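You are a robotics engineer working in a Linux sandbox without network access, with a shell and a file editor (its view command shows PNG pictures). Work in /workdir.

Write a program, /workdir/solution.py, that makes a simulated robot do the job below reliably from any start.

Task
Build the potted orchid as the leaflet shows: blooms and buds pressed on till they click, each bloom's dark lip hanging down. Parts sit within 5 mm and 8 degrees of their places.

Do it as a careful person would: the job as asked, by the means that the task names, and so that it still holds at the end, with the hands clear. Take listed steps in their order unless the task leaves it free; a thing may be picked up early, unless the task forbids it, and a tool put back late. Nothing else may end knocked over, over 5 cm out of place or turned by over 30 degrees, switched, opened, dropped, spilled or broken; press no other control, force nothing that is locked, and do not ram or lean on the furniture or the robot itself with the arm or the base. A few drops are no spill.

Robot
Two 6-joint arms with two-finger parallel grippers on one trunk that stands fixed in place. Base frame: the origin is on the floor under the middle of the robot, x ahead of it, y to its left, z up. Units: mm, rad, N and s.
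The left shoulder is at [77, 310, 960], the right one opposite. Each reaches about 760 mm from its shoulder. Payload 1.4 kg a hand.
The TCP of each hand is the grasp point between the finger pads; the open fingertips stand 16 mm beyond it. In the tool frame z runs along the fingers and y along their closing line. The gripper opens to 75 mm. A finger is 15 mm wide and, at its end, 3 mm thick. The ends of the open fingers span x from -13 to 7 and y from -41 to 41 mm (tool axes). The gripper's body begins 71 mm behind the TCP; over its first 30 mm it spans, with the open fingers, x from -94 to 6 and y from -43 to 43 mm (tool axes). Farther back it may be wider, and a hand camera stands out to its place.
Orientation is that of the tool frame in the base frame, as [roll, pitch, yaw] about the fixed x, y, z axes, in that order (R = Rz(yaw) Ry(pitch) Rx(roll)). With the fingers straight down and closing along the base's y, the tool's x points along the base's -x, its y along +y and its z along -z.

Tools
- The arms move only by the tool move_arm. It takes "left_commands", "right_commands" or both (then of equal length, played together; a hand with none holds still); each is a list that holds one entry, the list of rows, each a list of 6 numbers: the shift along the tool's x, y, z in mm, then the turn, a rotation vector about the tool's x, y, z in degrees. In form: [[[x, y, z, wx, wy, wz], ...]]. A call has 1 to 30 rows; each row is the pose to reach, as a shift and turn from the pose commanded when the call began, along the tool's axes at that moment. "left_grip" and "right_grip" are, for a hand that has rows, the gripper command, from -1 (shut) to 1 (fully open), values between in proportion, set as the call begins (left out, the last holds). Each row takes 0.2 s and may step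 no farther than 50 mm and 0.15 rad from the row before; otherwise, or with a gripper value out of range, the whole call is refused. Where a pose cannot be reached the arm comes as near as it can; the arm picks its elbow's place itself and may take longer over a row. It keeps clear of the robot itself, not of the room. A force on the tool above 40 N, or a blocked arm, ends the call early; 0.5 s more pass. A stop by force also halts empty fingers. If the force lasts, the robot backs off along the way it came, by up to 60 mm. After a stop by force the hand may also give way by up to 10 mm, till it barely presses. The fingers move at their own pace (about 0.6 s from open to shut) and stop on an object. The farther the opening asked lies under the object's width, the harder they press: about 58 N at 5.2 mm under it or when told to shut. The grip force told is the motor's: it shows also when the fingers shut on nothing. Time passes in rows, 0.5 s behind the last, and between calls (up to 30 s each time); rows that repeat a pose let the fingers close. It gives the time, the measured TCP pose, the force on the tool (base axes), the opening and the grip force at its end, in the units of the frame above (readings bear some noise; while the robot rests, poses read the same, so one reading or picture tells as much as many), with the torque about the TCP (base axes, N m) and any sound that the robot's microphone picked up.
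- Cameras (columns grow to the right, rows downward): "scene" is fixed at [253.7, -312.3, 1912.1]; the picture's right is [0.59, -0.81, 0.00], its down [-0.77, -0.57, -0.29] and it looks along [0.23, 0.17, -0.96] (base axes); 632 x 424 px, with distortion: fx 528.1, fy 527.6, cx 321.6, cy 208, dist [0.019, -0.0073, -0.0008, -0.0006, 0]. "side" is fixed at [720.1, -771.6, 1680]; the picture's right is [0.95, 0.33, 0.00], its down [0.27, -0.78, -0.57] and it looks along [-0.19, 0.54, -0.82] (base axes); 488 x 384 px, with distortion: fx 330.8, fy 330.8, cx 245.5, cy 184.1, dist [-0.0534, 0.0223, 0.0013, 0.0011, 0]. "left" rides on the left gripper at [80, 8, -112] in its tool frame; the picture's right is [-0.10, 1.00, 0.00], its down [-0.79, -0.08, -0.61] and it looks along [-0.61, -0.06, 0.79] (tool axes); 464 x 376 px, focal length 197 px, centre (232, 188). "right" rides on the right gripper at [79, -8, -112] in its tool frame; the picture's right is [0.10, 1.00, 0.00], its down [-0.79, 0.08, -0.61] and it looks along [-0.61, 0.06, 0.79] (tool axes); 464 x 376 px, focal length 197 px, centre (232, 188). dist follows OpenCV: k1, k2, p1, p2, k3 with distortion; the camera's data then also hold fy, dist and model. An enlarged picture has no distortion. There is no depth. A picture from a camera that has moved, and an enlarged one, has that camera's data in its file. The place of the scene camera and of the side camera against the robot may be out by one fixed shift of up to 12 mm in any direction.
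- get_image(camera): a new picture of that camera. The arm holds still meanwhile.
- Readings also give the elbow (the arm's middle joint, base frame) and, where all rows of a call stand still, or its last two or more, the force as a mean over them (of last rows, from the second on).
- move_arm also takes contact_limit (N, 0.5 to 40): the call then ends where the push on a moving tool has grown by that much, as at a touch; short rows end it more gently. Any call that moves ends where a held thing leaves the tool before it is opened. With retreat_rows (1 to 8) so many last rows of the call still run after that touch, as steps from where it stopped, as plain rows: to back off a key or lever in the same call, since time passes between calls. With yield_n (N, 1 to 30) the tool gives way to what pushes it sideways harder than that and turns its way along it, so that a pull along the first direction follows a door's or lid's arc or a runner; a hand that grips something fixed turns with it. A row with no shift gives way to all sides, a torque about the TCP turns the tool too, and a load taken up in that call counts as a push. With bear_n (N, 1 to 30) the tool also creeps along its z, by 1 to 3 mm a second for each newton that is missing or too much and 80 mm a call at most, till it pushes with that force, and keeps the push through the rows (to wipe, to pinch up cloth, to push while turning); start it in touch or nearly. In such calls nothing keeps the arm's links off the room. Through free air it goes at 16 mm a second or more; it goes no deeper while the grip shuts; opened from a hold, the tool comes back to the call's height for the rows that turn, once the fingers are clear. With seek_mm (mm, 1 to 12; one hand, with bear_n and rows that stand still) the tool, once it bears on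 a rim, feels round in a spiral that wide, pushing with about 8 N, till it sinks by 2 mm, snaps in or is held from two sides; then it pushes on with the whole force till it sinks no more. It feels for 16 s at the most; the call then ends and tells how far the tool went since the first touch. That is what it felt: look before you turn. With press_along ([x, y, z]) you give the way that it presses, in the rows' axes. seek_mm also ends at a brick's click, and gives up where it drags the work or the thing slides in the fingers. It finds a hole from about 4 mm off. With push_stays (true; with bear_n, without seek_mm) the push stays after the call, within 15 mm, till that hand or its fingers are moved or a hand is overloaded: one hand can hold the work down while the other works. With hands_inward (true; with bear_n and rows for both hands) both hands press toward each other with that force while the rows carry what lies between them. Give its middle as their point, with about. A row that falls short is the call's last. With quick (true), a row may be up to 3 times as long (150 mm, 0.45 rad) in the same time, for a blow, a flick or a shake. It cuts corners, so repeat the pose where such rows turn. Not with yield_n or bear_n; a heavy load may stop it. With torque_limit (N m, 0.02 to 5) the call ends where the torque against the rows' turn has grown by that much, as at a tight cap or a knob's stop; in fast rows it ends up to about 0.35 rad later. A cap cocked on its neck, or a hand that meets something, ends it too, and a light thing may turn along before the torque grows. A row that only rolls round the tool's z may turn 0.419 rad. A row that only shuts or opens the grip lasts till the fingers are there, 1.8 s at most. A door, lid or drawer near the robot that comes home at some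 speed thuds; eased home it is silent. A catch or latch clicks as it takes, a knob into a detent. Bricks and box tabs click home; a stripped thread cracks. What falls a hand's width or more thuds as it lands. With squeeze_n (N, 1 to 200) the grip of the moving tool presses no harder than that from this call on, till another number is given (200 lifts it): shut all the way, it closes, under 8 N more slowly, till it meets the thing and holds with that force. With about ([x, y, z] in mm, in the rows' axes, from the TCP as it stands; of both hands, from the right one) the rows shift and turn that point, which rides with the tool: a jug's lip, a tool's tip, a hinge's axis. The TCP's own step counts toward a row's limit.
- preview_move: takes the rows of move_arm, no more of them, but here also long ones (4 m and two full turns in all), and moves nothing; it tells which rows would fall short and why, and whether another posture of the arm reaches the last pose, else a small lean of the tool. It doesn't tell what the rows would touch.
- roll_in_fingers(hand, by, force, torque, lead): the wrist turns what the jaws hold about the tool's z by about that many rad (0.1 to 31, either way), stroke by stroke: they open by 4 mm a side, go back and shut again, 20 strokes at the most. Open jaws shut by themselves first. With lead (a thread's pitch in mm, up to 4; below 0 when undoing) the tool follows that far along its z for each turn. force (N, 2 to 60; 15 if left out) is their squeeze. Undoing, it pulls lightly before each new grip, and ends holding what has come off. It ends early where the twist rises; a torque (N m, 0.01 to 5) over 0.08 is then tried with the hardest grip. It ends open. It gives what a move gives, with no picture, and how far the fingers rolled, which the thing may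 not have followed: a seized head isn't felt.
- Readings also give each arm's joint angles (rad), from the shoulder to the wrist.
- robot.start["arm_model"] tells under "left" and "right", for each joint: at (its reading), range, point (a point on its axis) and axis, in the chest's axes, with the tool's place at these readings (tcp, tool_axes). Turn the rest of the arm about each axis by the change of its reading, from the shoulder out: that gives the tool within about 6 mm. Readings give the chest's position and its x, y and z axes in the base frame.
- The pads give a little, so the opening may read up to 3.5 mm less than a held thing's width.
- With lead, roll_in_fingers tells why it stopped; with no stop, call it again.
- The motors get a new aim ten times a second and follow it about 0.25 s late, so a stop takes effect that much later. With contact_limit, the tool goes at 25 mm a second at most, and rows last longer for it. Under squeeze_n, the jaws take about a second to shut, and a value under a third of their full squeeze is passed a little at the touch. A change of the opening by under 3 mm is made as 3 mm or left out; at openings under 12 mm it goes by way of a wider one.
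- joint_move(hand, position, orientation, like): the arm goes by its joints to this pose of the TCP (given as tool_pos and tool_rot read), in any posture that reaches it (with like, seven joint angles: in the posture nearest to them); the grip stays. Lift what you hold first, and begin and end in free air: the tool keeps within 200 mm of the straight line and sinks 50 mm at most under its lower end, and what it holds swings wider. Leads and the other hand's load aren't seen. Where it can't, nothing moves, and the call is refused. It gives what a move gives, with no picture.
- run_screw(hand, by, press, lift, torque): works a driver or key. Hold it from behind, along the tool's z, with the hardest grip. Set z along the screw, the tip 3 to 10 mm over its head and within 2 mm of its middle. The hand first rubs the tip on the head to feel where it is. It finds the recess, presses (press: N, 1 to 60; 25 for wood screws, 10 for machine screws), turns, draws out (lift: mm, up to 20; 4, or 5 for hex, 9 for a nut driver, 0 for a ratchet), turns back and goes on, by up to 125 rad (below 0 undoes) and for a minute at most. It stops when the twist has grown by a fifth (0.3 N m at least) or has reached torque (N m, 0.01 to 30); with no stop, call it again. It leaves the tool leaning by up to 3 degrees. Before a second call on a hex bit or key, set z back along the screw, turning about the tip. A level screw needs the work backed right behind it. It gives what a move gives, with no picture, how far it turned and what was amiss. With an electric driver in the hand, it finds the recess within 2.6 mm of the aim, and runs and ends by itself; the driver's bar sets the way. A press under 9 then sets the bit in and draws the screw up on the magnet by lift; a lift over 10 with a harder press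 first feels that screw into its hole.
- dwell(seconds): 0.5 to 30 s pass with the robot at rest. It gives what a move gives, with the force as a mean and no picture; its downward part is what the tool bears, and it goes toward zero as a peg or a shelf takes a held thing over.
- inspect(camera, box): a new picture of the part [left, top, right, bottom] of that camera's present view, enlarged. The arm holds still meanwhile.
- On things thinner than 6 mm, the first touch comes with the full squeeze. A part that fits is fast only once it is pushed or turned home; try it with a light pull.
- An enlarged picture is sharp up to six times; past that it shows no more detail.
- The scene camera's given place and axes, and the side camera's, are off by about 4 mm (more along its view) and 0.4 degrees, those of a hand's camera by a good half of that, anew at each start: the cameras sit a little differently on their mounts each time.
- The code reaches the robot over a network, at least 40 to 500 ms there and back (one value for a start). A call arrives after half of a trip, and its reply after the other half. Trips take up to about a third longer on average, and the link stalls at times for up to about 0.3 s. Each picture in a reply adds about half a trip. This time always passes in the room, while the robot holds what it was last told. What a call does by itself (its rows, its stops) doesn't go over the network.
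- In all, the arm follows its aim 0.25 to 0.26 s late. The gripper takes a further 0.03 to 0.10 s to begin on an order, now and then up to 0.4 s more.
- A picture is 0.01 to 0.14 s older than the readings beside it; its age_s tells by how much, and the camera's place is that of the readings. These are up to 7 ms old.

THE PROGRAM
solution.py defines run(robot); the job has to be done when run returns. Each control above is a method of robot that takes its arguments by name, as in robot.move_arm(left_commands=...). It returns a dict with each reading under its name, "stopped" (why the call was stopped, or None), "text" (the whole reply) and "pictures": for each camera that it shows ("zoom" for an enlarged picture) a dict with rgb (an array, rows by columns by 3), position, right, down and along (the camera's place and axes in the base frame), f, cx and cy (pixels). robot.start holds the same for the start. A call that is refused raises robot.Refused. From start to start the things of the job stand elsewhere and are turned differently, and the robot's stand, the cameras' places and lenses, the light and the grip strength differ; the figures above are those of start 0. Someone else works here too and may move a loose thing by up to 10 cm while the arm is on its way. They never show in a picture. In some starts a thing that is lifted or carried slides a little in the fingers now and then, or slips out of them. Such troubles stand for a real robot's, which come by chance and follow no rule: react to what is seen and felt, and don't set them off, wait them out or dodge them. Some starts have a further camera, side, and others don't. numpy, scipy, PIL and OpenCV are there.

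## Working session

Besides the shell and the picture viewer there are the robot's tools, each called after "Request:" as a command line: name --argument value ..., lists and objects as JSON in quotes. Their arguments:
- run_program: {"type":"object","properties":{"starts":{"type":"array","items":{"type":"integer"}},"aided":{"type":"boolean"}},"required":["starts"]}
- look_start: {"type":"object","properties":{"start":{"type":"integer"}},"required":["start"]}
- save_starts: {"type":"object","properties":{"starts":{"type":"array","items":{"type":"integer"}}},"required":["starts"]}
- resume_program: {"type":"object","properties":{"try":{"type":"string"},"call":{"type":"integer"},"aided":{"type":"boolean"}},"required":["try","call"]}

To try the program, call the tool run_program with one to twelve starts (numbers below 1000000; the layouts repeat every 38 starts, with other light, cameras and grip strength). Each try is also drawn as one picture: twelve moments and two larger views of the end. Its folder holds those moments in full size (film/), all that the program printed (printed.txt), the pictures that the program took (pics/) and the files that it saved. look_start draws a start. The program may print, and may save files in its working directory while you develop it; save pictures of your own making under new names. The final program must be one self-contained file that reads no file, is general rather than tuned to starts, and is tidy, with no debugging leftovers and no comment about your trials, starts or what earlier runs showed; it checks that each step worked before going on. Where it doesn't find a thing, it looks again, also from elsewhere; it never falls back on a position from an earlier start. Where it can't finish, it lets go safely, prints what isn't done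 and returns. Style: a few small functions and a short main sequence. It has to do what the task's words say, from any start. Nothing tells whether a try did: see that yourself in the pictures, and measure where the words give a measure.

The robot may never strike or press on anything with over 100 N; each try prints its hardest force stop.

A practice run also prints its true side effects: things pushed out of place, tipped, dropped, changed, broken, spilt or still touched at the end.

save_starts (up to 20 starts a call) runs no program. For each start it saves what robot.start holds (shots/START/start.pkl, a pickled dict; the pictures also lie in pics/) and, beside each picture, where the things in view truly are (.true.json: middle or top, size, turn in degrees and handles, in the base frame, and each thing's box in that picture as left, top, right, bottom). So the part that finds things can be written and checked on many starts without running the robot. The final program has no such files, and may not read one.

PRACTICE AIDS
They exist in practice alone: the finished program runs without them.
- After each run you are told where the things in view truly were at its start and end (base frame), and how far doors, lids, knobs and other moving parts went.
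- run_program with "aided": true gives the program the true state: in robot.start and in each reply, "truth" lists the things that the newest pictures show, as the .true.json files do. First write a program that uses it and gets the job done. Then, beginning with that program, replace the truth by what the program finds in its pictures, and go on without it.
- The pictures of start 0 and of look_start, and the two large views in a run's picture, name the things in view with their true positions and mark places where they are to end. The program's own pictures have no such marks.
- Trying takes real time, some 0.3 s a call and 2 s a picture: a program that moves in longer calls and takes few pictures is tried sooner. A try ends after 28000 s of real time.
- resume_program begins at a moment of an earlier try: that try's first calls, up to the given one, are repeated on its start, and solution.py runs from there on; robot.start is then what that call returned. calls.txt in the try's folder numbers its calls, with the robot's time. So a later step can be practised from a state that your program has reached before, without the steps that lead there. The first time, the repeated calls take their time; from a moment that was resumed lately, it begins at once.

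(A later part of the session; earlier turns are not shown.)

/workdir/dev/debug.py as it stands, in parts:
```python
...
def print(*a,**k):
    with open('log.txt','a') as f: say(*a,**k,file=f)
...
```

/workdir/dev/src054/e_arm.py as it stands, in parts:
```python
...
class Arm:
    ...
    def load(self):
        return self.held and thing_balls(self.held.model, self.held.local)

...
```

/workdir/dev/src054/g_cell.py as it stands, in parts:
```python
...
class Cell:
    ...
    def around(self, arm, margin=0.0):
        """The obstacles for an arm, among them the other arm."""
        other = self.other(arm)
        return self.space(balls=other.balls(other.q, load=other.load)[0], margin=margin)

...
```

```bash
cd /workdir; cat dev/src/e_arm.py; cat dev/src/f_space.py
```

```text
# ---------------------------------------------------------------- the arms

PLAY = np.array([[6.2, 5, 5, 9, 14, 11], [0, 2.1, 2.3, 8.5, 0, 0]]) / 1000  # how far friction leaves each joint behind, and more for each N m
SAG = np.array([[0, 2, 0, 0, 0, 0], [0, -0.6, -0.7, 0, 0, 0]]) / 1000  # how far each joint has to be aimed off, and more for each N m
LEVER = np.array([500, 500, 400, 250, 200, 100])  # mm of travel for each radian of a joint
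STIFFNESS = np.array([80, 80, 80, 10, 10, 10]) * 1000.0  # N mm for each radian that a joint is held off its aim
PRESSED = 22.0  # N from which a force reading is more than the joints' friction
FULL_WIDTH, LINK = 75.0, 44.0  # the fingers' widest opening, and the radius of the links


def finger_balls():
    """Balls (x, y, z, radius) that hold the finger whose inner face is at y = 0."""
    balls = []
    for z, r in (13.5, 2), (10, 2.2), (6, 2.5), (2, 2.8), (-3, 3), (-9, 3.4), (-16, 4.5), (-25, 6.5), (-36, 9), (-50, 12), (-62, 14):
        low, high, inner = (np.interp(-z, -FINGER[:, 0], FINGER[:, i]) for i in (1, 2, 3))
        n = int((high - low - 2 * r) / (1.7 * r)) + 2
        balls += [(x, inner + r - 0.3, z, r + max(-z - 12, 0) / 15) for x in np.linspace(low + r, high - r, n)]
    return np.array(balls)


FINGER_BALLS = finger_balls()
BODY_BALLS = np.array([(x, y, -80, 11) for x in np.linspace(-85, -3, 7) for y in np.linspace(-35, 35, 6)]
                      + [(x, y, -96, 18) for x in np.linspace(-78, -10, 4) for y in (-30, 0, 30)]
                      + [(-44, 0, z, 38) for z in (-125, -150, -180)] + [(88, y, -122, 17) for y in (-8, 8)]
                      + [(x, 0, -126, 16) for x in (5, 32, 59)])


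def hand_balls(widths):
    """For each opening, balls that hold the hand."""
    finger = FINGER_BALLS + np.multiply.outer(np.atleast_1d(widths), [[0, 0.5, 0, 0]])
    return np.concatenate([finger, finger * [1, -1, 1, 1], np.broadcast_to(BODY_BALLS, (len(finger), *BODY_BALLS.shape))], 1)


def carry(T, balls):
    """Balls moved by poses (n, 4, 4)."""
    points = apply(T, balls[..., :3])
    return np.concatenate([points, np.broadcast_to(balls[..., 3:], (*points.shape[:2], 1))], -1)


def between(A, B, share):
    """The pose that part of the way from A to B, on a straight line."""
    return A @ untwist(twist(inv(A) @ B) * share)


def pivoted(axis, degrees):
    """A turn about the middle of the pads, in the tool frame."""
    return shift(z=9) @ turn(axis, degrees) @ shift(z=-9)


def thing_balls(model, T, radius=2.0):
    points = apply(T, model.skin(5))
    return np.c_[points, np.full(len(points), radius)]


class Trouble(Exception):
    """A step that didn't go as planned."""


class Arm:
    """One arm with its camera. Its poses and joint angles are the true ones, as far as they are calibrated."""

    def __init__(self, robot, side):
        self.robot, self.side = robot, side
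        self.kin, self.nominal = Kinematics(robot.start, side), Kinematics(robot.start, side)
        self.offsets, self.backlash = np.zeros(6), 0.0
        self.trim, self.way = np.zeros(6), np.zeros(6)
        self.held, self.heard, self.adrift, self.setbacks, self.tried = None, "", False, [], []
        self.update(robot.start)
        self.goal, self.command = self.read, self.nominal.forward(self.read)
        self.mount = self.given_mount = inv(self.command) @ camera_of(robot.start["pictures"][side])

    def update(self, reply):
        self.angles = list(reply[self.side + "_joint angles"])
        T = self.nominal.forward(np.array(self.angles)[Kinematics.JOINTS])
        self.read = self.nominal.inverse(pose(T[:3, :3], reply[self.side + "_tool_pos"]))[0][0]
        self.width, self.pressed = reply[self.side + "_width"], np.linalg.norm(reply[self.side + "_contact_force"]) > PRESSED
        self.heard += "".join(line for line in reply["text"].splitlines() if "heard" in line)

    @property
    def q(self):
        return self.read + self.offsets + self.backlash * self.way * np.eye(6)[0]

    @property
    def T(self):
        return self.kin.forward(self.q)

    @property
    def aim(self):
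        return self.kin.forward(self.goal + self.offsets)

    @property
    def eye(self):
        return self.T @ self.mount

    @property
    def load(self):
        return self.held and thing_balls(self.held.model, self.held.local)

    @property
    def snapped(self):
        """Whether a part was heard to snap on, and not to pop off again."""
        return self.heard.rfind("snap") > self.heard.rfind("pop")

    def joints(self, T):
        qs, margin = self.kin.inverse(T)
        if margin.min() < 0.005:
            raise Trouble(f"a place is beyond the {self.side} arm's reach")
        return qs if T.ndim == 3 else qs[0]

    def balls(self, qs, width=None, load=None):
        """Balls (n, k, 4) that hold the hand, the links and a load (balls in the tool frame)."""
        T, p, axes = self.kin.chain(qs)
        elbow = 0.82 * p[:, 2] + 0.18 * p[:, 3] + 0.2 * np.cross(p[:, 3] - p[:, 2], axes[:, 2])
        spans = ((p[:, 1], p[:, 2], (0.6, 0.8, 1)), (elbow, elbow + 28 * axes[:, 2], (-1, 1)), (elbow, p[:, 3], (0.2, 0.4, 0.6, 0.8, 1)),
                 (p[:, 3], p[:, 4], (0.5, 1)), (p[:, 4], p[:, 4] + 18 * axes[:, 4], (1,)))
        links = np.stack([np.c_[a + (b - a) * share, np.full(len(T), LINK)] for a, b, shares in spans for share in shares], 1)
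        hand = carry(T, hand_balls(self.width if width is None else width))
        return np.concatenate([hand, links] + ([] if load is None else [carry(T, load)]), 1)

    def send(self, poses, **options):
        """Command poses, in as many rows and calls as that takes."""
        rows = []
        for T in poses:
            last = rows[-1] if rows else self.command
            n = int(max(np.array(gap(last, T)) / (46, 8))) + 1
            rows += [between(last, T, (i + 1) / n) for i in range(n)]
        for chunk in np.array_split(np.array(rows), -(-len(rows) // 30)):
            steps = [(twist(inv(self.command) @ T) * np.repeat([1, 180 / np.pi], 3)).tolist() for T in chunk]
            reply = self.robot.move_arm(**{self.side + "_commands": [steps]}, **options)
            self.update(reply)
            self.command = chunk[-1]
            if reply["stopped"] or "out of reach" in reply["text"]:
                self.reset()
                raise Trouble(f"the {self.side} arm fell short: {reply['stopped'] or 'out of reach'}")

    def reset(self):
        """After a move that fell short, make the measured pose the commanded one."""
        self.goal, self.command, self.way, self.adrift = self.read, self.nominal.forward(self.read), np.zeros(6), True
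        position, orientation = self.command[:3, 3].tolist(), Rotation.from_matrix(self.command[:3, :3]).as_euler("xyz").tolist()
        with contextlib.suppress(self.robot.Refused):
            self.update(self.robot.joint_move(hand=self.side, position=position, orientation=orientation, like=self.angles))
            self.adrift = False

    def bearing(self, qs):
        """The torques (N m) that the arm's own weight puts on its joints."""
        T, p, axes = self.kin.chain(qs)
        masses = (1.2, (p[:, 1] + p[:, 2]) / 2, 1), (1.0, (p[:, 2] + p[:, 3]) / 2, 2), (0.6, p[:, 4], 3), (0.8, T[:, :3, 3] - 130 * T[:, :3, 2], 5)
        return sum(0.0098 * kg * np.sum(np.cross(at[:, None] - p, -Z) * axes, 2) * (np.arange(6) <= last) for kg, at, last in masses)

    def follow(self, path, learn=0.0, ahead=0.0):
        """Drive through joint angles, aiming past each by what friction holds back and by ahead; learn from where the arm ends."""
        if self.adrift:
            self.reset()
        aims, torques = [], self.bearing(path)
        plays, sags = PLAY[0] + PLAY[1] * np.abs(torques), SAG[0] + SAG[1] * torques + self.trim
        for q, play, sag, more in zip(path - self.offsets, plays, sags, np.broadcast_to(ahead, path.shape)):
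            way = np.where(np.abs(q - self.goal) > 2e-4, np.sign(q - self.goal), self.way)
            if not aims and (way != self.way).any():
                aims.append(self.goal + sag + play * way)
            self.way, self.goal = way, q
            aims.append(q + more + sag + play * way - self.backlash * way * np.eye(6)[0])
        self.send(self.nominal.chain(aims + aims[-1:])[0])
        self.trim = np.clip(self.trim + learn * (path[-1] - self.q), -0.04, 0.04)

    def line(self, A, B, step):
        """Joint angles that lead straight from one pose to another."""
        n = int(max(np.array(gap(A, B)) / (step, step / 2))) + 1
        return self.joints(np.array([between(A, B, (i + 1) / n) for i in range(n)]))

    def straight(self, T, step=4.0):
        self.follow(self.line(self.aim, T, step))

    def enter(self, T, way):
        """Go straight to a pose. If the tool falls short along the way there, press on, unless it has met something."""
        self.straight(T, 3.5)
        for _ in range(2):
            short = (T[:3, 3] - self.T[:3, 3]) @ way
            if short > 1.3 and not self.pressed:
                self.straight(shift(*way * min(short, 4)) @ self.aim)
        if self.pressed:
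            self.relax()

    def back_off(self, mm):
        """Draw back along the fingers, as far as the joints allow."""
        qs, margin = self.kin.inverse(self.aim @ np.array([shift(z=-back) for back in np.linspace(0, mm, 7)]))
        self.follow(qs[:np.r_[margin[1:] > 0.005, False].argmin() + 1])

    def approach(self, T, back, tolerance, point, tries=4):
        """Come to a pose from a short way back, again and again until a point of the tool is that near across the way. Return the miss."""
        start, way = shift(*back) @ T, unit(back)
        path = self.line(start, T, 3.0)
        short = path[-1] - self.joints(start)
        path = path - np.outer(np.linspace(1, 0, len(path)), np.sign(short) * np.maximum(0.012 - np.abs(short), 0))
        for attempt in range(tries):
            self.follow(np.r_[self.line(self.aim, self.kin.forward(path[0]), 8.0), path], 0.7 if attempt < 2 else 0.4)
            miss = apply(self.T, point) - apply(T, point)
            miss = np.linalg.norm(miss - way * (miss @ way) * 0.7)
            if miss < tolerance:
                break
        return miss

    def relax(self):
        """Stop pressing, and stay where the tool is."""
        self.goal, self.way = self.read, np.zeros(6)
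        self.follow(self.q[None])

    def wiggle(self, T, way, radius, force=0.0):
        """Go to a pose while the wrist circles, which frees a held part that catches on the edge of its hole.

        A force is built up meanwhile, with which the part's origin presses on along that way; the circles grow with it.
        """
        i, (_, points, axes) = np.arange(1, 19), self.kin.chain(self.q)
        slopes = np.cross(axes[0], self.held.T[:3, 3] - points[0])
        levers = np.maximum(np.linalg.norm(np.cross(slopes[3:5], way), axis=1), 110)
        pushed = force * np.minimum(i / 8, 1)
        circle = (radius + 0.6 * pushed) * np.minimum(np.minimum(i, i[-1] - i) / 2.5, 1) * np.exp(2j * np.pi * i / 9)
        path = np.linspace(self.goal + self.offsets, self.joints(T), len(i) + 1)[1:]
        path[:, 3:5] += np.c_[circle.real, circle.imag] / levers
        self.follow(path, ahead=np.outer(pushed, slopes @ way / STIFFNESS))
        if force:
            self.relax()

    def grip(self, width, force=200):
        """Open or shut the fingers, pressing no harder than that."""
        options = {self.side + "_grip": float(np.clip(2 * width / FULL_WIDTH - 1, -1, 1)), "squeeze_n": force}
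        self.send([self.command], **options)
        for _ in range(6):
            before = self.width
            if width and abs(before - width) < 1.5:
                return
            self.send([self.command])
            if abs(self.width - before) < 0.3:
                return

    def slacken(self):
        """Keep hold, but as lightly as the fingers can."""
        for force in 4, 1:
            self.send([self.command] * 3, **{self.side + "_grip": -1, "squeeze_n": force})

    def take(self, thing):
        self.held = thing
        thing.attach(self)

    def let_go(self, opening, parent=None):
        self.held.attach(parent)
        self.held = None
        self.grip(opening)


# ---------------------------------------------------------------- keeping clear

ROBOT_BOXES = [((-300, -450, 0), (180, 450, 874)), ((-90, -50, 0), (20, 50, 1800)), ((-300, 500, 0), (215, 1000, 920)),
               ((0, 240, 0), (125, 360, 1010)), ((0, -360, 0), (125, -240, 1010))]
ROOM = 14.0  # mm kept free around an arm that travels
LINK_ROOM = 17.0  # mm more kept between a link and the things or the other arm
BALL_SIZES = np.array([3.5, 8, 12, 18, 38, LINK])


def box_distance(points, low, high):
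    out = np.maximum(np.asarray(low) - points, points - np.asarray(high))
    return np.linalg.norm(np.maximum(out, 0), axis=-1) + np.minimum(out.max(-1), 0)


def past_robot(eyes, point):
    """Whether the lines of sight from some places to a point miss the robot's stand."""
    rays = point + np.multiply.outer(np.linspace(0.1, 1, 12), eyes - point)
    return np.all([box_distance(rays, *corners).min(0) > 0 for corners in ROBOT_BOXES], 0)


def gap_to(tree, balls, enough):
    """The gap between each ball and some points, counted up to a limit."""
    gaps = np.full(balls.shape[:-1], float(enough))
    for group in balls[..., 3] < 10, balls[..., 3] >= 10:
        part = balls[group]
        gaps[group] = tree.query(part[:, :3], distance_upper_bound=part[:, 3].max(initial=0) + enough)[0] - part[:, 3]
    return np.minimum(gaps, enough)


class Space:
    """The table, the robot's stand, some things and perhaps the balls of another arm, none smaller than berth, as obstacles."""

    def __init__(self, table, things, balls=None, margin=0.0, berth=12.0):
        self.table, self.margin = table, margin
        self.stand, self.flat = [(np.eye(4), *corners) for corners in ROBOT_BOXES], [(np.eye(4), (*table[0], 0), (*table[1], TABLE))]
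        self.flat += [(inv(t.T), t.model.vertices.min(0), t.model.vertices.max(0)) for t in things if t.kind in FIXTURES]
        self.trees = [(cKDTree(np.concatenate([np.zeros((1, 3))] + [t.skin for t in things if t.kind not in FIXTURES + ("leaflet",)])), 0)]
        self.trees += [(cKDTree(t.skin), 15) for t in things if t.kind == "leaflet"]
        if balls is not None:
            sizes = np.maximum(BALL_SIZES[np.searchsorted(BALL_SIZES, balls[:, 3])], berth)
            self.trees += [(cKDTree(balls[sizes == size, :3]), size) for size in set(sizes)]

    def clearance(self, balls, enough=25.0, furniture=True):
        """For sets of balls (n, k, 4), the least gap of each to the obstacles, counted up to a limit."""
        links, balls = balls[..., 3:] == LINK, balls + [0, 0, 0, self.margin]
        wide = balls + [0, 0, 0, LINK_ROOM]
        guarded = np.where(links, wide, balls)
        gaps = np.min([gap_to(tree, wide if thick == LINK else guarded, enough + thick) - thick for tree, thick in self.trees], 0)
        low, back = balls[..., 2] - balls[..., 3] < TABLE + 30 + enough, balls[..., 0] - balls[..., 3] < 215 + enough
        for boxes, near, spare in ((self.flat, low, 0), (self.stand, back, self.margin + 8)) if furniture else ():
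            for T, *corners in boxes:
                gaps[near] = np.minimum(gaps[near], box_distance(apply(T, balls[near, :3]), *corners) - balls[near, 3] + spare)
        return gaps.min(1)

    def room(self, arm, poses, width, load=None, enough=ROOM):
        """For tool poses: the clearance of the arm, or a number far below zero where it can't reach."""
        qs, margin = arm.kin.inverse(poses)
        gaps = np.full(len(qs), -99.0)
        reached = np.flatnonzero(margin > 0.045)
        for part in np.array_split(reached, len(reached) // 400 + 1) if len(reached) else ():
            gaps[part] = self.clearance(arm.balls(qs[part], np.broadcast_to(width, len(qs))[part], load), enough)
        return gaps


def travel(a, b):
    return np.linalg.norm((a - b) * LEVER, axis=-1)


def waypoints(arm, ends, n=500):
    """Joint angles to try on the way: behind and above its ends at first, then farther and farther afield."""
    rng = np.random.default_rng(0)
    near = [shift(z=up) @ T @ shift(z=-back) for up, back in ((0, 50), (50, 0), (70, 70), (0, 120), (150, 0)) for T in arm.kin.chain(ends)[0]]
    qs, margin = arm.kin.inverse(np.array(near))
    mixed = ends[0] + rng.uniform(-0.3, 1.3, (n, 6)).clip(0, 1) * (ends[1] - ends[0])
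    spread = np.linspace(0.2, 0.7, n)[:, None]
    far = (mixed + spread * (rng.normal(size=(n, 6)) - np.eye(6)[1])).clip(*(arm.kin.range + [0.08, -0.08]).T)
    return np.r_[qs[margin > 0.06], far]


def way_out(arm, space, q):
    """Joint angles that lead in a straight line from q to where the arm has room, without coming nearer to anything."""
    T, options = arm.kin.forward(q), []
    for i, way in enumerate(unit([-T[:3, 2], Z, Z - T[:3, 2], *(side * T[:3, a] for a in (0, 1) for side in (1, -1))])):
        poses = np.array([shift(*way * mm) @ T for mm in range(0, 100, 6)])
        room = space.room(arm, poses, arm.width, arm.load)
        room[np.maximum.accumulate(np.maximum.accumulate(room) - room) > 1.5] = -FAR
        options.append((room.max() - room.argmax() / 8 - i / 3, poses[:room.argmax() + 1]))
        if room.max() >= ROOM and not i:
            break
    return arm.kin.inverse(max(options, key=lambda option: option[0])[1])[0]


def find_route(arm, space, start, goal, overhang):
    """Joint angles between which the arm can travel in straight joint moves, or None. A tree of ways grows from either end.

    What the hand carries keeps over the table, but for that overhang.
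    """
    ends, load = np.array([start, goal]), arm.load
    at_ends = space.clearance(arm.balls(ends, load=load))

    def inland(qs):
        return inside(space.table, arm.kin.chain(qs)[0][:, :3, 3]) if arm.held else np.zeros(len(qs))

    shore = min(*inland(ends), 80) - overhang

    def advance(a, b):
        """b if the way there is free, else a place short of the obstacle."""
        qs = np.linspace(a, b, int(travel(a, b) / np.clip(at_ends.min() + space.margin, 5, 12)) + 2)
        need = np.minimum(ROOM, (at_ends - 1.5 + 0.15 * travel(qs[:, None], ends)).min(1))
        for i in range(0, len(qs), 16):
            part = np.s_[i:i + 16]
            blocked = (space.clearance(arm.balls(qs[part], load=load), ROOM) < need[part]) | (inland(qs[part]) < shore)
            if blocked.any():
                return qs[max(i + blocked.argmax() - 4, 0)]
        return b

    def extend(tree, target):
        way = min(tree, key=lambda way: travel(way[-1], target))
        tree.append(way + [advance(way[-1], target)])
        return tree[-1]

    def shorten(route):
        k = next(k for k in range(len(route) - 1, 0, -1) if k == 1 or advance(route[0], route[k]) is route[k])
        return [route[0]] + (shorten(route[k:]) if k < len(route) - 1 else [route[k]])

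    if advance(start, goal) is goal:
        return ends
    trees = [[start]], [[goal]]
    for i, target in enumerate(waypoints(arm, ends) if at_ends.min() + space.margin > -8 else ()):
        one = extend(trees[i % 2], target)
        two = extend(trees[1 - i % 2], one[-1])
        if two[-1] is one[-1]:
            route = (one + two[-2::-1])[::1 - 2 * (i % 2)]
            for _ in range(2):
                route = shorten([q for a, b in zip(route, route[1:]) for q in np.linspace(a, b, 3, endpoint=False)] + route[-1:])[::-1]
            return np.array(route)
    return None


def paced(route, step=42.0):
    """Joint angles along a route that start and end gently and slow down at its corners."""
    rows = []
    for a, b in zip(route, route[1:]):
        t = np.linspace(0, 1, int(travel(a, b) / step) + 3)[1:]
        rows.append(a + np.outer(0.3 * t + 0.7 * t * t * (3 - 2 * t), b - a))
    return np.concatenate(rows)
```

```bash
cd /workdir; for n in 200 201 205; do echo == $n; grep -n joint_move runs/054_start$n/calls.txt; done; awk '$1>=1' runs/054_start205/calls.txt | grep -B22 -A8 joint_move | head -70
```

```text
== 200
878:878 1998.2 s joint_move
== 201
75:75 215.7 s joint_move
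195:195 506.8 s joint_move
== 205
1422:1422 2932.9 s joint_move
1400 2878.9 s move_arm
1401 2881.1 s move_arm
1402 2882.1 s move_arm
1403 2883.1 s move_arm
1404 2885.5 s move_arm
1405 2885.6 s inspect
1406 2904.9 s move_arm
1407 2910.7 s move_arm
1408 2910.8 s inspect
1409 2915.1 s move_arm
1410 2915.2 s inspect
1411 2916.5 s move_arm
1412 2917.9 s move_arm
1413 2920.5 s move_arm
1414 2922.9 s move_arm
1415 2924.9 s move_arm
1416 2925.9 s move_arm
1417 2926.9 s move_arm
1418 2928.5 s move_arm
1419 2929.3 s move_arm
1420 2930.1 s move_arm
1421 2932.1 s move_arm
1422 2932.9 s joint_move
1423 2936.8 s move_arm
1424 2940.6 s move_arm
1425 2941.6 s move_arm
1426 2947.4 s move_arm
1427 2947.6 s inspect
1428 2947.7 s inspect
1429 2947.8 s inspect
1430 2947.9 s inspect
```

```bash
cd /workdir; ls runs/054_start205/pics | grep png | sort -n | awk -F_ '$1>=1380 && $1<=1460' | tr '\n' ' '; echo; sed -n 1395,1460p runs/054_start205/calls.txt | grep inspect | awk '{print $1}' | tr '\n' ' '; cat dev/mont.py
```

```text
1380_zoom.png 1382_zoom.png 1395_zoom.png 1396_zoom.png 1397_zoom.png 1398_zoom.png 1399_zoom.png 1400_zoom.png 1401_zoom.png 1402_zoom.png 1403_zoom.png 1405_zoom.png 1407_zoom.png 1416_zoom.png 1419_zoom.png 1427_zoom.png 1429_zoom.png 1437_zoom.png 1442_zoom.png 1443_zoom.png 1447_zoom.png 1448_zoom.png 1450_zoom.png 1451_zoom.png 1453_zoom.png 1454_zoom.png 1456_zoom.png 1457_zoom.png 1460_zoom.png 
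1405 1408 1410 1427 1428 1429 1430 1431 1432 1433 1434 1435 1438 1439 1440 1441 1442 1443 1444 1445 1446 1448 1450 1452 1454 1457 1458 1459 1460 import sys
from PIL import Image, ImageDraw
def mont(files,out,cols=2,scale=1.0,label=True):
    ims=[Image.open(f).convert('RGB') for f in files]
    ims=[i.resize((int(i.width*scale),int(i.height*scale)),Image.LANCZOS) for i in ims]
    w=max(i.width for i in ims);h=max(i.height for i in ims)
    rows=(len(ims)+cols-1)//cols
    M=Image.new('RGB',(w*cols,h*rows))
    for k,i in enumerate(ims):
        if label: ImageDraw.Draw(i).text((2,2),files[k].split('/')[-1][:-4],fill=(255,255,0))
        M.paste(i,((k%cols)*w,(k//cols)*h))
    M.save(out)
if __name__=='__main__':
    mont(sys.argv[4:],sys.argv[1],int(sys.argv[2]),float(sys.argv[3]))
```

```bash
cd /workdir; sed -n 1,260p dev/src/h_plan.py
```

```text
# ---------------------------------------------------------------- where the parts belong

class Seat:
    """A part's pose in the part that takes it. It goes in by depth against that part's z; the hand may leave it short by slack."""

    def __init__(self, kind, base, T, depth, slack):
        self.kind, self.base, self.T, self.depth, self.slack = kind, base, T, depth, slack
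        self.variants = np.array([T @ turn(Z, roll) for roll in range(0, 360, 20 if kind == "bud" else 360)])

    def offset(self, thing, base):
        """How far a thing is out of this seat: across (mm), along (mm) and in angle (degrees)."""
        T = inv(base.T) @ thing.T
        miss = T[:3, 3] - self.T[:3, 3]
        return np.hypot(*miss[:2]), miss[2], angle(T[:3, 2], Z) if self.kind == "bud" else gap(T, self.T)[1]


def leaflet_steps():
    """The seats in the leaflet's order: long leaves, short leaves, then each spike with its blooms and its bud."""
    seats = [Seat(kind, "pot", turn(Z, heading) @ shift(out, 0, SOIL - LEAF_DEPTH), LEAF_DEPTH, 2)
             for kind, heading, out in (("long leaf", 90, 34), ("long leaf", -90, 34), ("short leaf", 0, 28), ("short leaf", 180, 28))]
    for spike, y in ("tall spike", 14), ("short spike", -14):
        seats.append(Seat(spike, "pot", frame(-X, -Y, (0, y, SOIL - SPIKE_DEPTH)), SPIKE_DEPTH, 2))
        seats += [Seat("bloom" if root else "bud", spike, shift(x, y, COLLAR), PEG_TIP - COLLAR, 4.2) for x, y, root in PEGS[spike]]
    return seats


LEAF_DEPTH, SPIKE_DEPTH = 22.0, 35.0
SEATS = leaflet_steps()


def finished_plant(T):
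    """The pot at T and all parts as they will sit in it."""
    parts = [Thing("pot", T)]
    for seat in SEATS:
        parts.append(Thing(seat.kind, seat.T, next(part for part in parts if part.kind == seat.base)))
    return parts


# ---------------------------------------------------------------- choosing grasps and places

BACK_OFF = 40.0  # mm from which the fingers come straight to a grasp
LIFT = 35.0 * Z
HOVER = 20.0  # mm short of its hole at which a part is first looked at
PINCH_ROOM = 18.0  # mm by which the fingers open wider than what they pinch
SLANTED = 2.0  # the cost from which a pinch is so slanted that no plan counts on it
WEAK = 2.6  # the cost from which a grasp will do for carrying, but not for pushing a part home
DIRECT, RELAYED = "direct", "relayed"
DETOUR = 1.6  # the cost of laying a thing down on its way
AWKWARD = 5.0  # the cost from which two hands are too cramped to work at one peg
EDGE_ROOM = 60.0  # mm kept between the table's edge and a thing that is laid down
NUDGE = 12.0  # mm by which a missed grasp may shift a thing
POT_ROOM = 14.0  # mm kept free beside the pot's way
SHOVE = 54.0  # mm by which the pot may push an end of the rack ahead of it, on a table that stands far off; less at the rack's middle


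def grip_sites(kind):
    """Where the fingers can hold a thing: middle, closing direction, width, and how much less it is liked."""
    if kind == "bloom":
        return [((0, 0, 13.5), (np.cos(a), np.sin(a), 0), 44.5, 0) for a in np.radians(range(0, 180, 10))]
    if kind == "bud":
        rolled = [(np.sin(a), np.cos(a), 0) for a in np.radians([0, 15, -15, 30, -30])]
        skewed = [np.array([0, np.cos(a), np.sin(a)]) for a in np.radians([20, -20, 40, -40])]
        return ([((0, 0, z), y, width, cost + abs(y[0])) for y in rolled for z, width, cost in ((17, 15.4, 0), (7, 10, 0.3))]
                + [(17 * Z - 4 * y[2] * y, y, 15.4 + 9 * abs(y[2]), WEAK + abs(y[2])) for y in skewed] + [((0, 0, 13.5), Z, 27, WEAK + 1)])
    if "leaf" in kind:
        rib, normal, half = BLADES[kind]
        return ([((x, 0, z), Y, 14, -x / 8) for x in (0, -2, -3.5) for z in (33, 30, 27)] + [((0, 0, z), X, 5, 0.3) for z in (31, 28)]
                + [((0, 0, 10), Y, 14, WEAK + 0.3), ((0, 0, 10), X, 5, WEAK + 0.3)]
                + [((-2, 0, 33), (-0.4 * roll, 1, roll), 17, WEAK + 4) for roll in (0.25, -0.25)]
                + [(rib[i], Y + normal[i] * roll, 2 * half[i], WEAK + 5 * abs(roll)) for i, roll in ((5, 0), (6, 0), (7, 0), (6, 0.2), (6, -0.2))]
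                + [(rib[i] + Y * side * (half[i] - 8), normal[i], 6, WEAK + 0.3 + i / 20) for i in (3, 5, 7) for side in (1, -1)])
    stem, sites = STEMS[kind], [((0, 39, 0), X, 10, 0.5)]
    for i in range(8, 130, 8):
        across = np.cross(unit(stem[i + 1] - stem[i - 1]), Z)
        sites += [(stem[i], across * np.cos(a) + Z * np.sin(a), 6, abs(i - 45) / 60 + abs(a)) for a in np.radians([0, 20, -20, 40, -40])]
    return sites + [((x, y, 2), (np.cos(a), np.sin(a), 0), 9.5, np.hypot(x, y) / 150 if np.hypot(x, y) < 170 else WEAK)
                    for x, y, _ in PEGS[kind] for a in np.radians(range(0, 180, 15))]


def far_grasps(kind):
    """Tool poses, widths and costs that hold a bloom short of its middle, for one that lies at the end of an arm's reach."""
    return [(turn(Z, heading) @ shift(-short, 0, 13.5) @ turn(Y, 180 - tilt) @ shift(-1.5, 0, -11.5), 44.5 - short / 3, WEAK + short / 4)
            for heading in range(0, 360, 8) for tilt in (51, 54, 57) for short in (2, 6, 10) if kind == "bloom"]


def between_pads(points, spare=1.5):
    """The opening at which the fingers meet some points (tool frame), if they come a little off."""
    x, y, z = points.T
    low, high, inner = (np.interp(spare - z, -FINGER[:, 0], FINGER[:, i]) for i in (1, 2, 3))
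    return 2 * (np.abs(y) - inner)[(z < FINGER[0, 0] + spare) & (x > low - spare) & (x < high + spare)].max(initial=0)


class Grasps:
    """Tool poses in a thing's frame that hold it, with the fingers' width, their opening before and after, and a cost."""

    def __init__(self, kind):
        rows = [(frame(y, X if abs(y[0]) < 0.9 else Z, c) @ turn(Z, a) @ turn(X, flip) @ shift(-1.5, 0, -depth), w, cost + (depth - 7) / 15)
                for c, y, w, cost in grip_sites(kind) for a in range(0, 360, 6) for flip in (90, -90) for depth in (11.5, 7, 9.5)[:2 + (kind == "bud")]]
        T, width, cost = (np.array(v) for v in zip(*rows, *far_grasps(kind)))
        tree, keep = cKDTree(MODELS[kind].skin(1.2)), np.flatnonzero((np.abs(T[:, 2, 2]) > 0.45) | (kind not in STEMS))
        for back, wider, least in (0, 1, -0.6), (0, 15, 2.5), (12, 15, 2.5), (25, 15, 2.5):
            parts = np.array_split(keep, len(keep) // 1000 + 1)
            keep = np.concatenate([k[gap_to(tree, carry(T[k] @ shift(z=-back), hand_balls(width[k] + wider)), 3).min(1) > least] for k in parts])
        if "leaf" in kind:
            on_blade = np.array([between_pads(apply(inv(T[k]), tree.data)) - width[k] if cost[k] < WEAK else 0 for k in keep])
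            cost[keep] += np.maximum(on_blade - 0.8, 0) / 2.5
            keep = keep[on_blade < 3.5]
        self.T, self.width, self.cost = T[keep], width[keep], cost[keep]
        self.opening, self.release = self.width + 15, np.maximum(self.width + 9, 14)
        if kind == "bloom":
            self.cost += np.arccos(-self.T[:, 2, 2].clip(-1, 1))
        if kind == "bud":
            self.cost += np.maximum(-self.T[:, 2, 2] - 0.5, 0)

    def likeness(self, k):
        """For each grasp, how like one of them it is (0 to 1)."""
        return np.maximum(1 - np.linalg.norm((self.T - self.T[k]) * [1, 1, 1, 0.04], axis=(1, 2)), 0)


grasps_of = functools.lru_cache(None)(Grasps)


class Station:
    """Poses, any of which will do, at which a hand takes or leaves a thing; the way out from there, and the obstacles.

    pinches tells for each arm how its partner could pinch the thing home meanwhile: costs and the room that the partner takes.
    """

    def __init__(self, poses, away, space, firm=False, pinches=None):
        self.poses, self.away, self.space, self.firm, self.pinches = np.reshape(poses, (-1, 4, 4)), away, space, firm, pinches
        self.known = {}

    def crowding(self, arm, poses, openings):
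        """For tool poses there: a cost for lack of room, infinite where the hand can't come and go."""
        keys = [(arm, T.tobytes(), opening) for T, opening in zip(poses, openings)]
        new = [i for i, key in enumerate(keys) if key not in self.known]
        if new:
            self.known.update(zip([keys[i] for i in new], self.measure(arm, poses[new], openings[new])))
        return np.array([self.known[key] for key in keys])

    def measure(self, arm, poses, openings):
        cost = self.partnering(arm, poses, openings) if self.pinches else np.zeros(len(poses))
        left = np.flatnonzero(np.isfinite(cost))
        for out, back, least in (0, 0, -2.6), (0, BACK_OFF, 4), (1, 0, 2), (0, 4, 0), (0, 18, 1.5), (0.5, 0, 1):
            if len(left) and (self.away.any() or not out):
                room = self.space.room(arm, shift(*out * self.away) @ poses[left] @ shift(z=-back), openings[left], enough=least + 4)
                cost[left] += np.where(room > least, (least + 4 - room) / 8, np.inf)
                left = left[room > least]
        for pivot in (-12, -7, 7, 12) if self.firm and len(left) else ():
            room = self.space.room(arm, poses[left] @ pivoted(Y, pivot), openings[left], enough=0)
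            cost[left] += np.clip(-1 - room, 0, 4) * 20 / pivot ** 2
        return cost + self.firm * np.maximum(TABLE + 110 - (poses @ arm.mount)[:, 2, 3], 0) / 60

    def partnering(self, arm, poses, openings):
        balls, cost = arm.balls(arm.kin.inverse(poses)[0], openings - 10), np.full(len(poses), np.inf)
        for effort, partner in self.pinches[arm]:
            left = np.flatnonzero(cost > effort / 3)
            left = left[partner.clearance(balls[left, :2 * len(FINGER_BALLS):3], 2, False) > 1.5]
            room = partner.clearance(balls[left], 6, False)
            cost[left] = np.minimum(cost[left], np.where(room > 1.5, effort / 3 + (6 - room) / 8, np.inf))
        return cost


def afloat(cell, thing):
    """How far a loose thing seems to float: so much lower than it reads is the arm there."""
    return np.clip((thing.T - settle(thing.kind, thing.T, cell.things))[2, 3], 0, 8) * thing.loose


def lying_station(cell, thing, space):
    """Where a hand takes a thing."""
    return Station(shift(z=-afloat(cell, thing)) @ thing.T, LIFT * thing.loose, space)


def swept(cell, arm, P, opening):
    """An arm that comes straight to a tool pose, as an obstacle."""
    qs = arm.joints(P @ np.array([shift(z=-back) for back in (0, BACK_OFF / 2, BACK_OFF)]))
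    return Space(cell.table, [], np.concatenate(arm.balls(qs, opening)), berth=0)


def partner_pinches(cell, kind, T, plant, space, most):
    """For each arm, some ways in which the other one can pinch a part seated at T: their costs, under most, and the room they take."""
    (poses, cost), pinches = clear_pinches(cell.table, kind, T, plant, most), {}
    for arm in cell.arms:
        costs = rank_pinches(arm, kind, poses, cost, space, 100)
        pinches[cell.other(arm)] = [(costs[k], swept(cell, arm, poses[k], pinch_opening(kind))) for k in some_of(costs / 2, 20, cell.rng)]
    return pinches


def seat_station(cell, seat, plant, limits=(SLANTED, np.inf)):
    """Where a hand leaves a part in its seat, on a plant built so far; on a peg, if it can be, with room for the other hand to pinch."""
    base, short, space = next(part for part in plant if part.kind == seat.base), seat.slack / 2, Space(cell.table, plant)
    poses, away = base.T @ shift(z=short) @ seat.variants, base.T[:3, 2] * (seat.depth - short + HOVER)
    for most in limits if seat.base != "pot" else ():
        station = Station(poses, away, space, True, partner_pinches(cell, seat.kind, base.T @ seat.T, plant, space, most))
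        if easiest(cell.arms, seat.kind, goal=station) < AWKWARD:
            return station
    return Station(poses, away, space, True)


def strain(arm, poses):
    """For tool poses: a cost for being near the end of the arm's reach, infinite beyond, or near where it had a setback."""
    qs, margin = arm.kin.inverse(poses)
    cost = 6 * np.maximum(0.3 - margin, 0) + sum(1.5 * np.maximum(1 - travel(qs, q) / 300, 0) for q in arm.setbacks)
    return np.where(margin > 0.05, cost, np.inf).reshape(poses.shape[:-2])


def rank(arm, cost, stops, wanted=1):
    """Costs of options that each take the hand to some stops (station, tool poses, openings), the cheapest few at least."""
    cost = cost + sum(strain(arm, poses) for _, poses, _ in stops)
    order, total = np.argsort(cost, kind="stable")[:np.isfinite(cost).sum()], np.full(len(cost), np.inf)
    for i in range(0, len(order), 100):
        part = order[i:i + 100]
        if (total < cost[part[0]] + 0.4).sum() >= wanted:
            break
        total[part] = cost[part]
        for station, poses, openings in stops:
            part = part[np.isfinite(total[part])]
            total[part] += station.crowding(arm, poses[part], np.broadcast_to(openings, len(cost))[part])
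    return total


def rank_grasps(arm, kind, start=None, goal=None, wanted=1):
    """For each grasp, the cost of taking a thing at one station and of leaving it at another; either may be left out."""
    grasps, n = grasps_of(kind), len(goal.poses) if goal else 1
    k = np.tile(np.arange(len(grasps.T)), n)
    stops = [(goal, (goal.poses[:, None] @ grasps.T).reshape(-1, 4, 4), grasps.release[k])] if goal else []
    stops += [(start, start.poses @ grasps.T[k], grasps.opening[k])] if start else []
    cost = np.where((grasps.cost >= WEAK) & bool(goal and goal.firm), np.inf, grasps.cost)
    cost += sum(0.8 * grasps.likeness(i) for tried, i in arm.tried if tried == kind)
    return rank(arm, cost[k], stops, wanted).reshape(n, -1).min(0)


def cheapest(arms, costs):
    """Cost, arm and number of the best option, given a function that tells an arm's costs."""
    options = [(np.r_[costs(arm), np.inf], arm) for arm in arms]
    return min(((cost.min(), arm, cost.argmin()) for cost, arm in options), key=lambda option: option[0])


def easiest(arms, kind, start=None, goal=None):
    return min(rank_grasps(arm, kind, start, goal).min() for arm in arms)


def barely_reached(cell, thing, plant):
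    """Whether a nudge could put a loose thing where no hand gets at it, with a plant standing."""
    space = Space(cell.table, [t for t in cell.things if t.kind in ("pad", "board")] + plant)
    poses = np.array([shift(*turn(Z, heading)[:3, 0] * NUDGE) for heading in range(0, 360, 90)]) @ lying_station(cell, thing, space).poses
    return any(all(easiest([arm], thing.kind, Station(T, LIFT, space)) == np.inf for arm in cell.arms) for T in poses)


def some_of(costs, n, rng):
    """The numbers of up to n finite costs, mostly of the cheapest."""
    return np.argsort(costs + rng.exponential(0.7, len(costs)))[:min(n, np.isfinite(costs).sum())]


def beside_hand(cell, kind, local, width, costs):
    """The costs of grasps, with more for coming near a hand that holds the thing at local, and then opens and draws back."""
    grasps, k, total = grasps_of(kind), some_of(costs, 250, cell.rng), np.full(len(costs), np.inf)
    giver = carry(np.array([shift(z=-back) for back in (0, 0, 15, 30)]), hand_balls(width + np.array([0, 15, 15, 15])))
```

```bash
cd /workdir; cat > dev/around.py <<'EOF'
import sys,glob,json,os
sys.path.insert(0,'/workdir/dev')
from PIL import Image, ImageDraw
run,a,b=sys.argv[1],int(sys.argv[2]),int(sys.argv[3])
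calls=[l.split() for l in open(run+'/calls.txt')]
ins=[(int(c[0]),c[1]) for c in calls if c[3]=='inspect']
pics=sorted(glob.glob(run+'/pics/*_zoom.png'),key=lambda f:int(os.path.basename(f).split('_')[0]))
print(len(ins),len(pics))
sel=[]
for (c,t),f in zip(ins,pics):
    if a<=c<=b:
        j=json.load(open(f[:-3]+'json'))
        if j['position'][2]>1600 and len(sys.argv)<5: continue
        print(c,t,os.path.basename(f),j['position'],j['along'],j['f']); sel.append((c,f))
cols=4; M=Image.new('RGB',(464*cols,376*((len(sel)+cols-1)//cols)))
for k,(c,f) in enumerate(sel):
    im=Image.open(f).convert('RGB'); im.thumbnail((464,376)); ImageDraw.Draw(im).text((3,3),str(c),fill=(255,255,0)); M.paste(im,(k%cols*464,k//cols*376))
M.save('/workdir/dev/around.png')
EOF
python dev/around.py runs/054_start205 1370 1456
```

```text
852 852
1371 2810.1 1437_zoom.png [377.4, 229.5, 925.8] [0.5394, 0.0006, -0.8421] 672.8
1376 2837.7 1442_zoom.png [342.5, -245.0, 929.3] [0.891, 0.4531, 0.028] 617.9
1377 2837.8 1443_zoom.png [404.1, -137.0, 1141.2] [0.4995, -0.4892, -0.7149] 743.9
1381 2844.5 1447_zoom.png [360.1, -243.2, 927.2] [0.8757, 0.4816, 0.0338] 582.8
1382 2844.7 1448_zoom.png [404.4, -136.7, 1141.7] [0.5005, -0.4887, -0.7146] 737.9
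1384 2846.9 1450_zoom.png [364.1, -244.5, 926.7] [0.8727, 0.4871, 0.0317] 579.2
1385 2847.1 1451_zoom.png [404.4, -136.8, 1141.7] [0.5009, -0.4887, -0.7143] 743.9
1387 2851.9 1453_zoom.png [370.3, -245.4, 926.0] [0.8711, 0.4902, 0.0277] 570.3
1388 2852.0 1454_zoom.png [404.5, -136.6, 1142.0] [0.5016, -0.4884, -0.7141] 756.2
1390 2856.6 1456_zoom.png [377.5, -248.4, 927.4] [0.8618, 0.5066, 0.0255] 568.3
1391 2856.8 1457_zoom.png [404.7, -136.6, 1142.4] [0.5021, -0.488, -0.714] 764.4
1394 2863.6 1460_zoom.png [449.9, -292.6, 1088.9] [0.1939, 0.4318, -0.8808] 686.5
1405 2885.6 1471_zoom.png [340.4, -242.9, 929.8] [0.8577, 0.5133, 0.0285] 686.5
1408 2910.8 1475_zoom.png [279.1, 576.1, 916.7] [0.7579, -0.4392, -0.4824] 1173.0
1410 2915.2 1477_zoom.png [355.2, 457.0, 941.9] [0.2788, 0.4011, -0.8726] 1129.6
1448 2981.2 1515_zoom.png [440.2, -206.3, 1046.2] [0.7457, -0.2965, -0.5967] 409.6
1450 2987.7 1517_zoom.png [526.9, -363.0, 1096.2] [0.0051, 0.7445, -0.6676] 405.2
1452 3014.4 1519_zoom.png [329.7, -253.8, 994.2] [0.8839, -0.0342, -0.4665] 1176.9
1454 3018.3 1521_zoom.png [335.5, -337.4, 825.7] [0.728, 0.5524, 0.406] 1115.8
```

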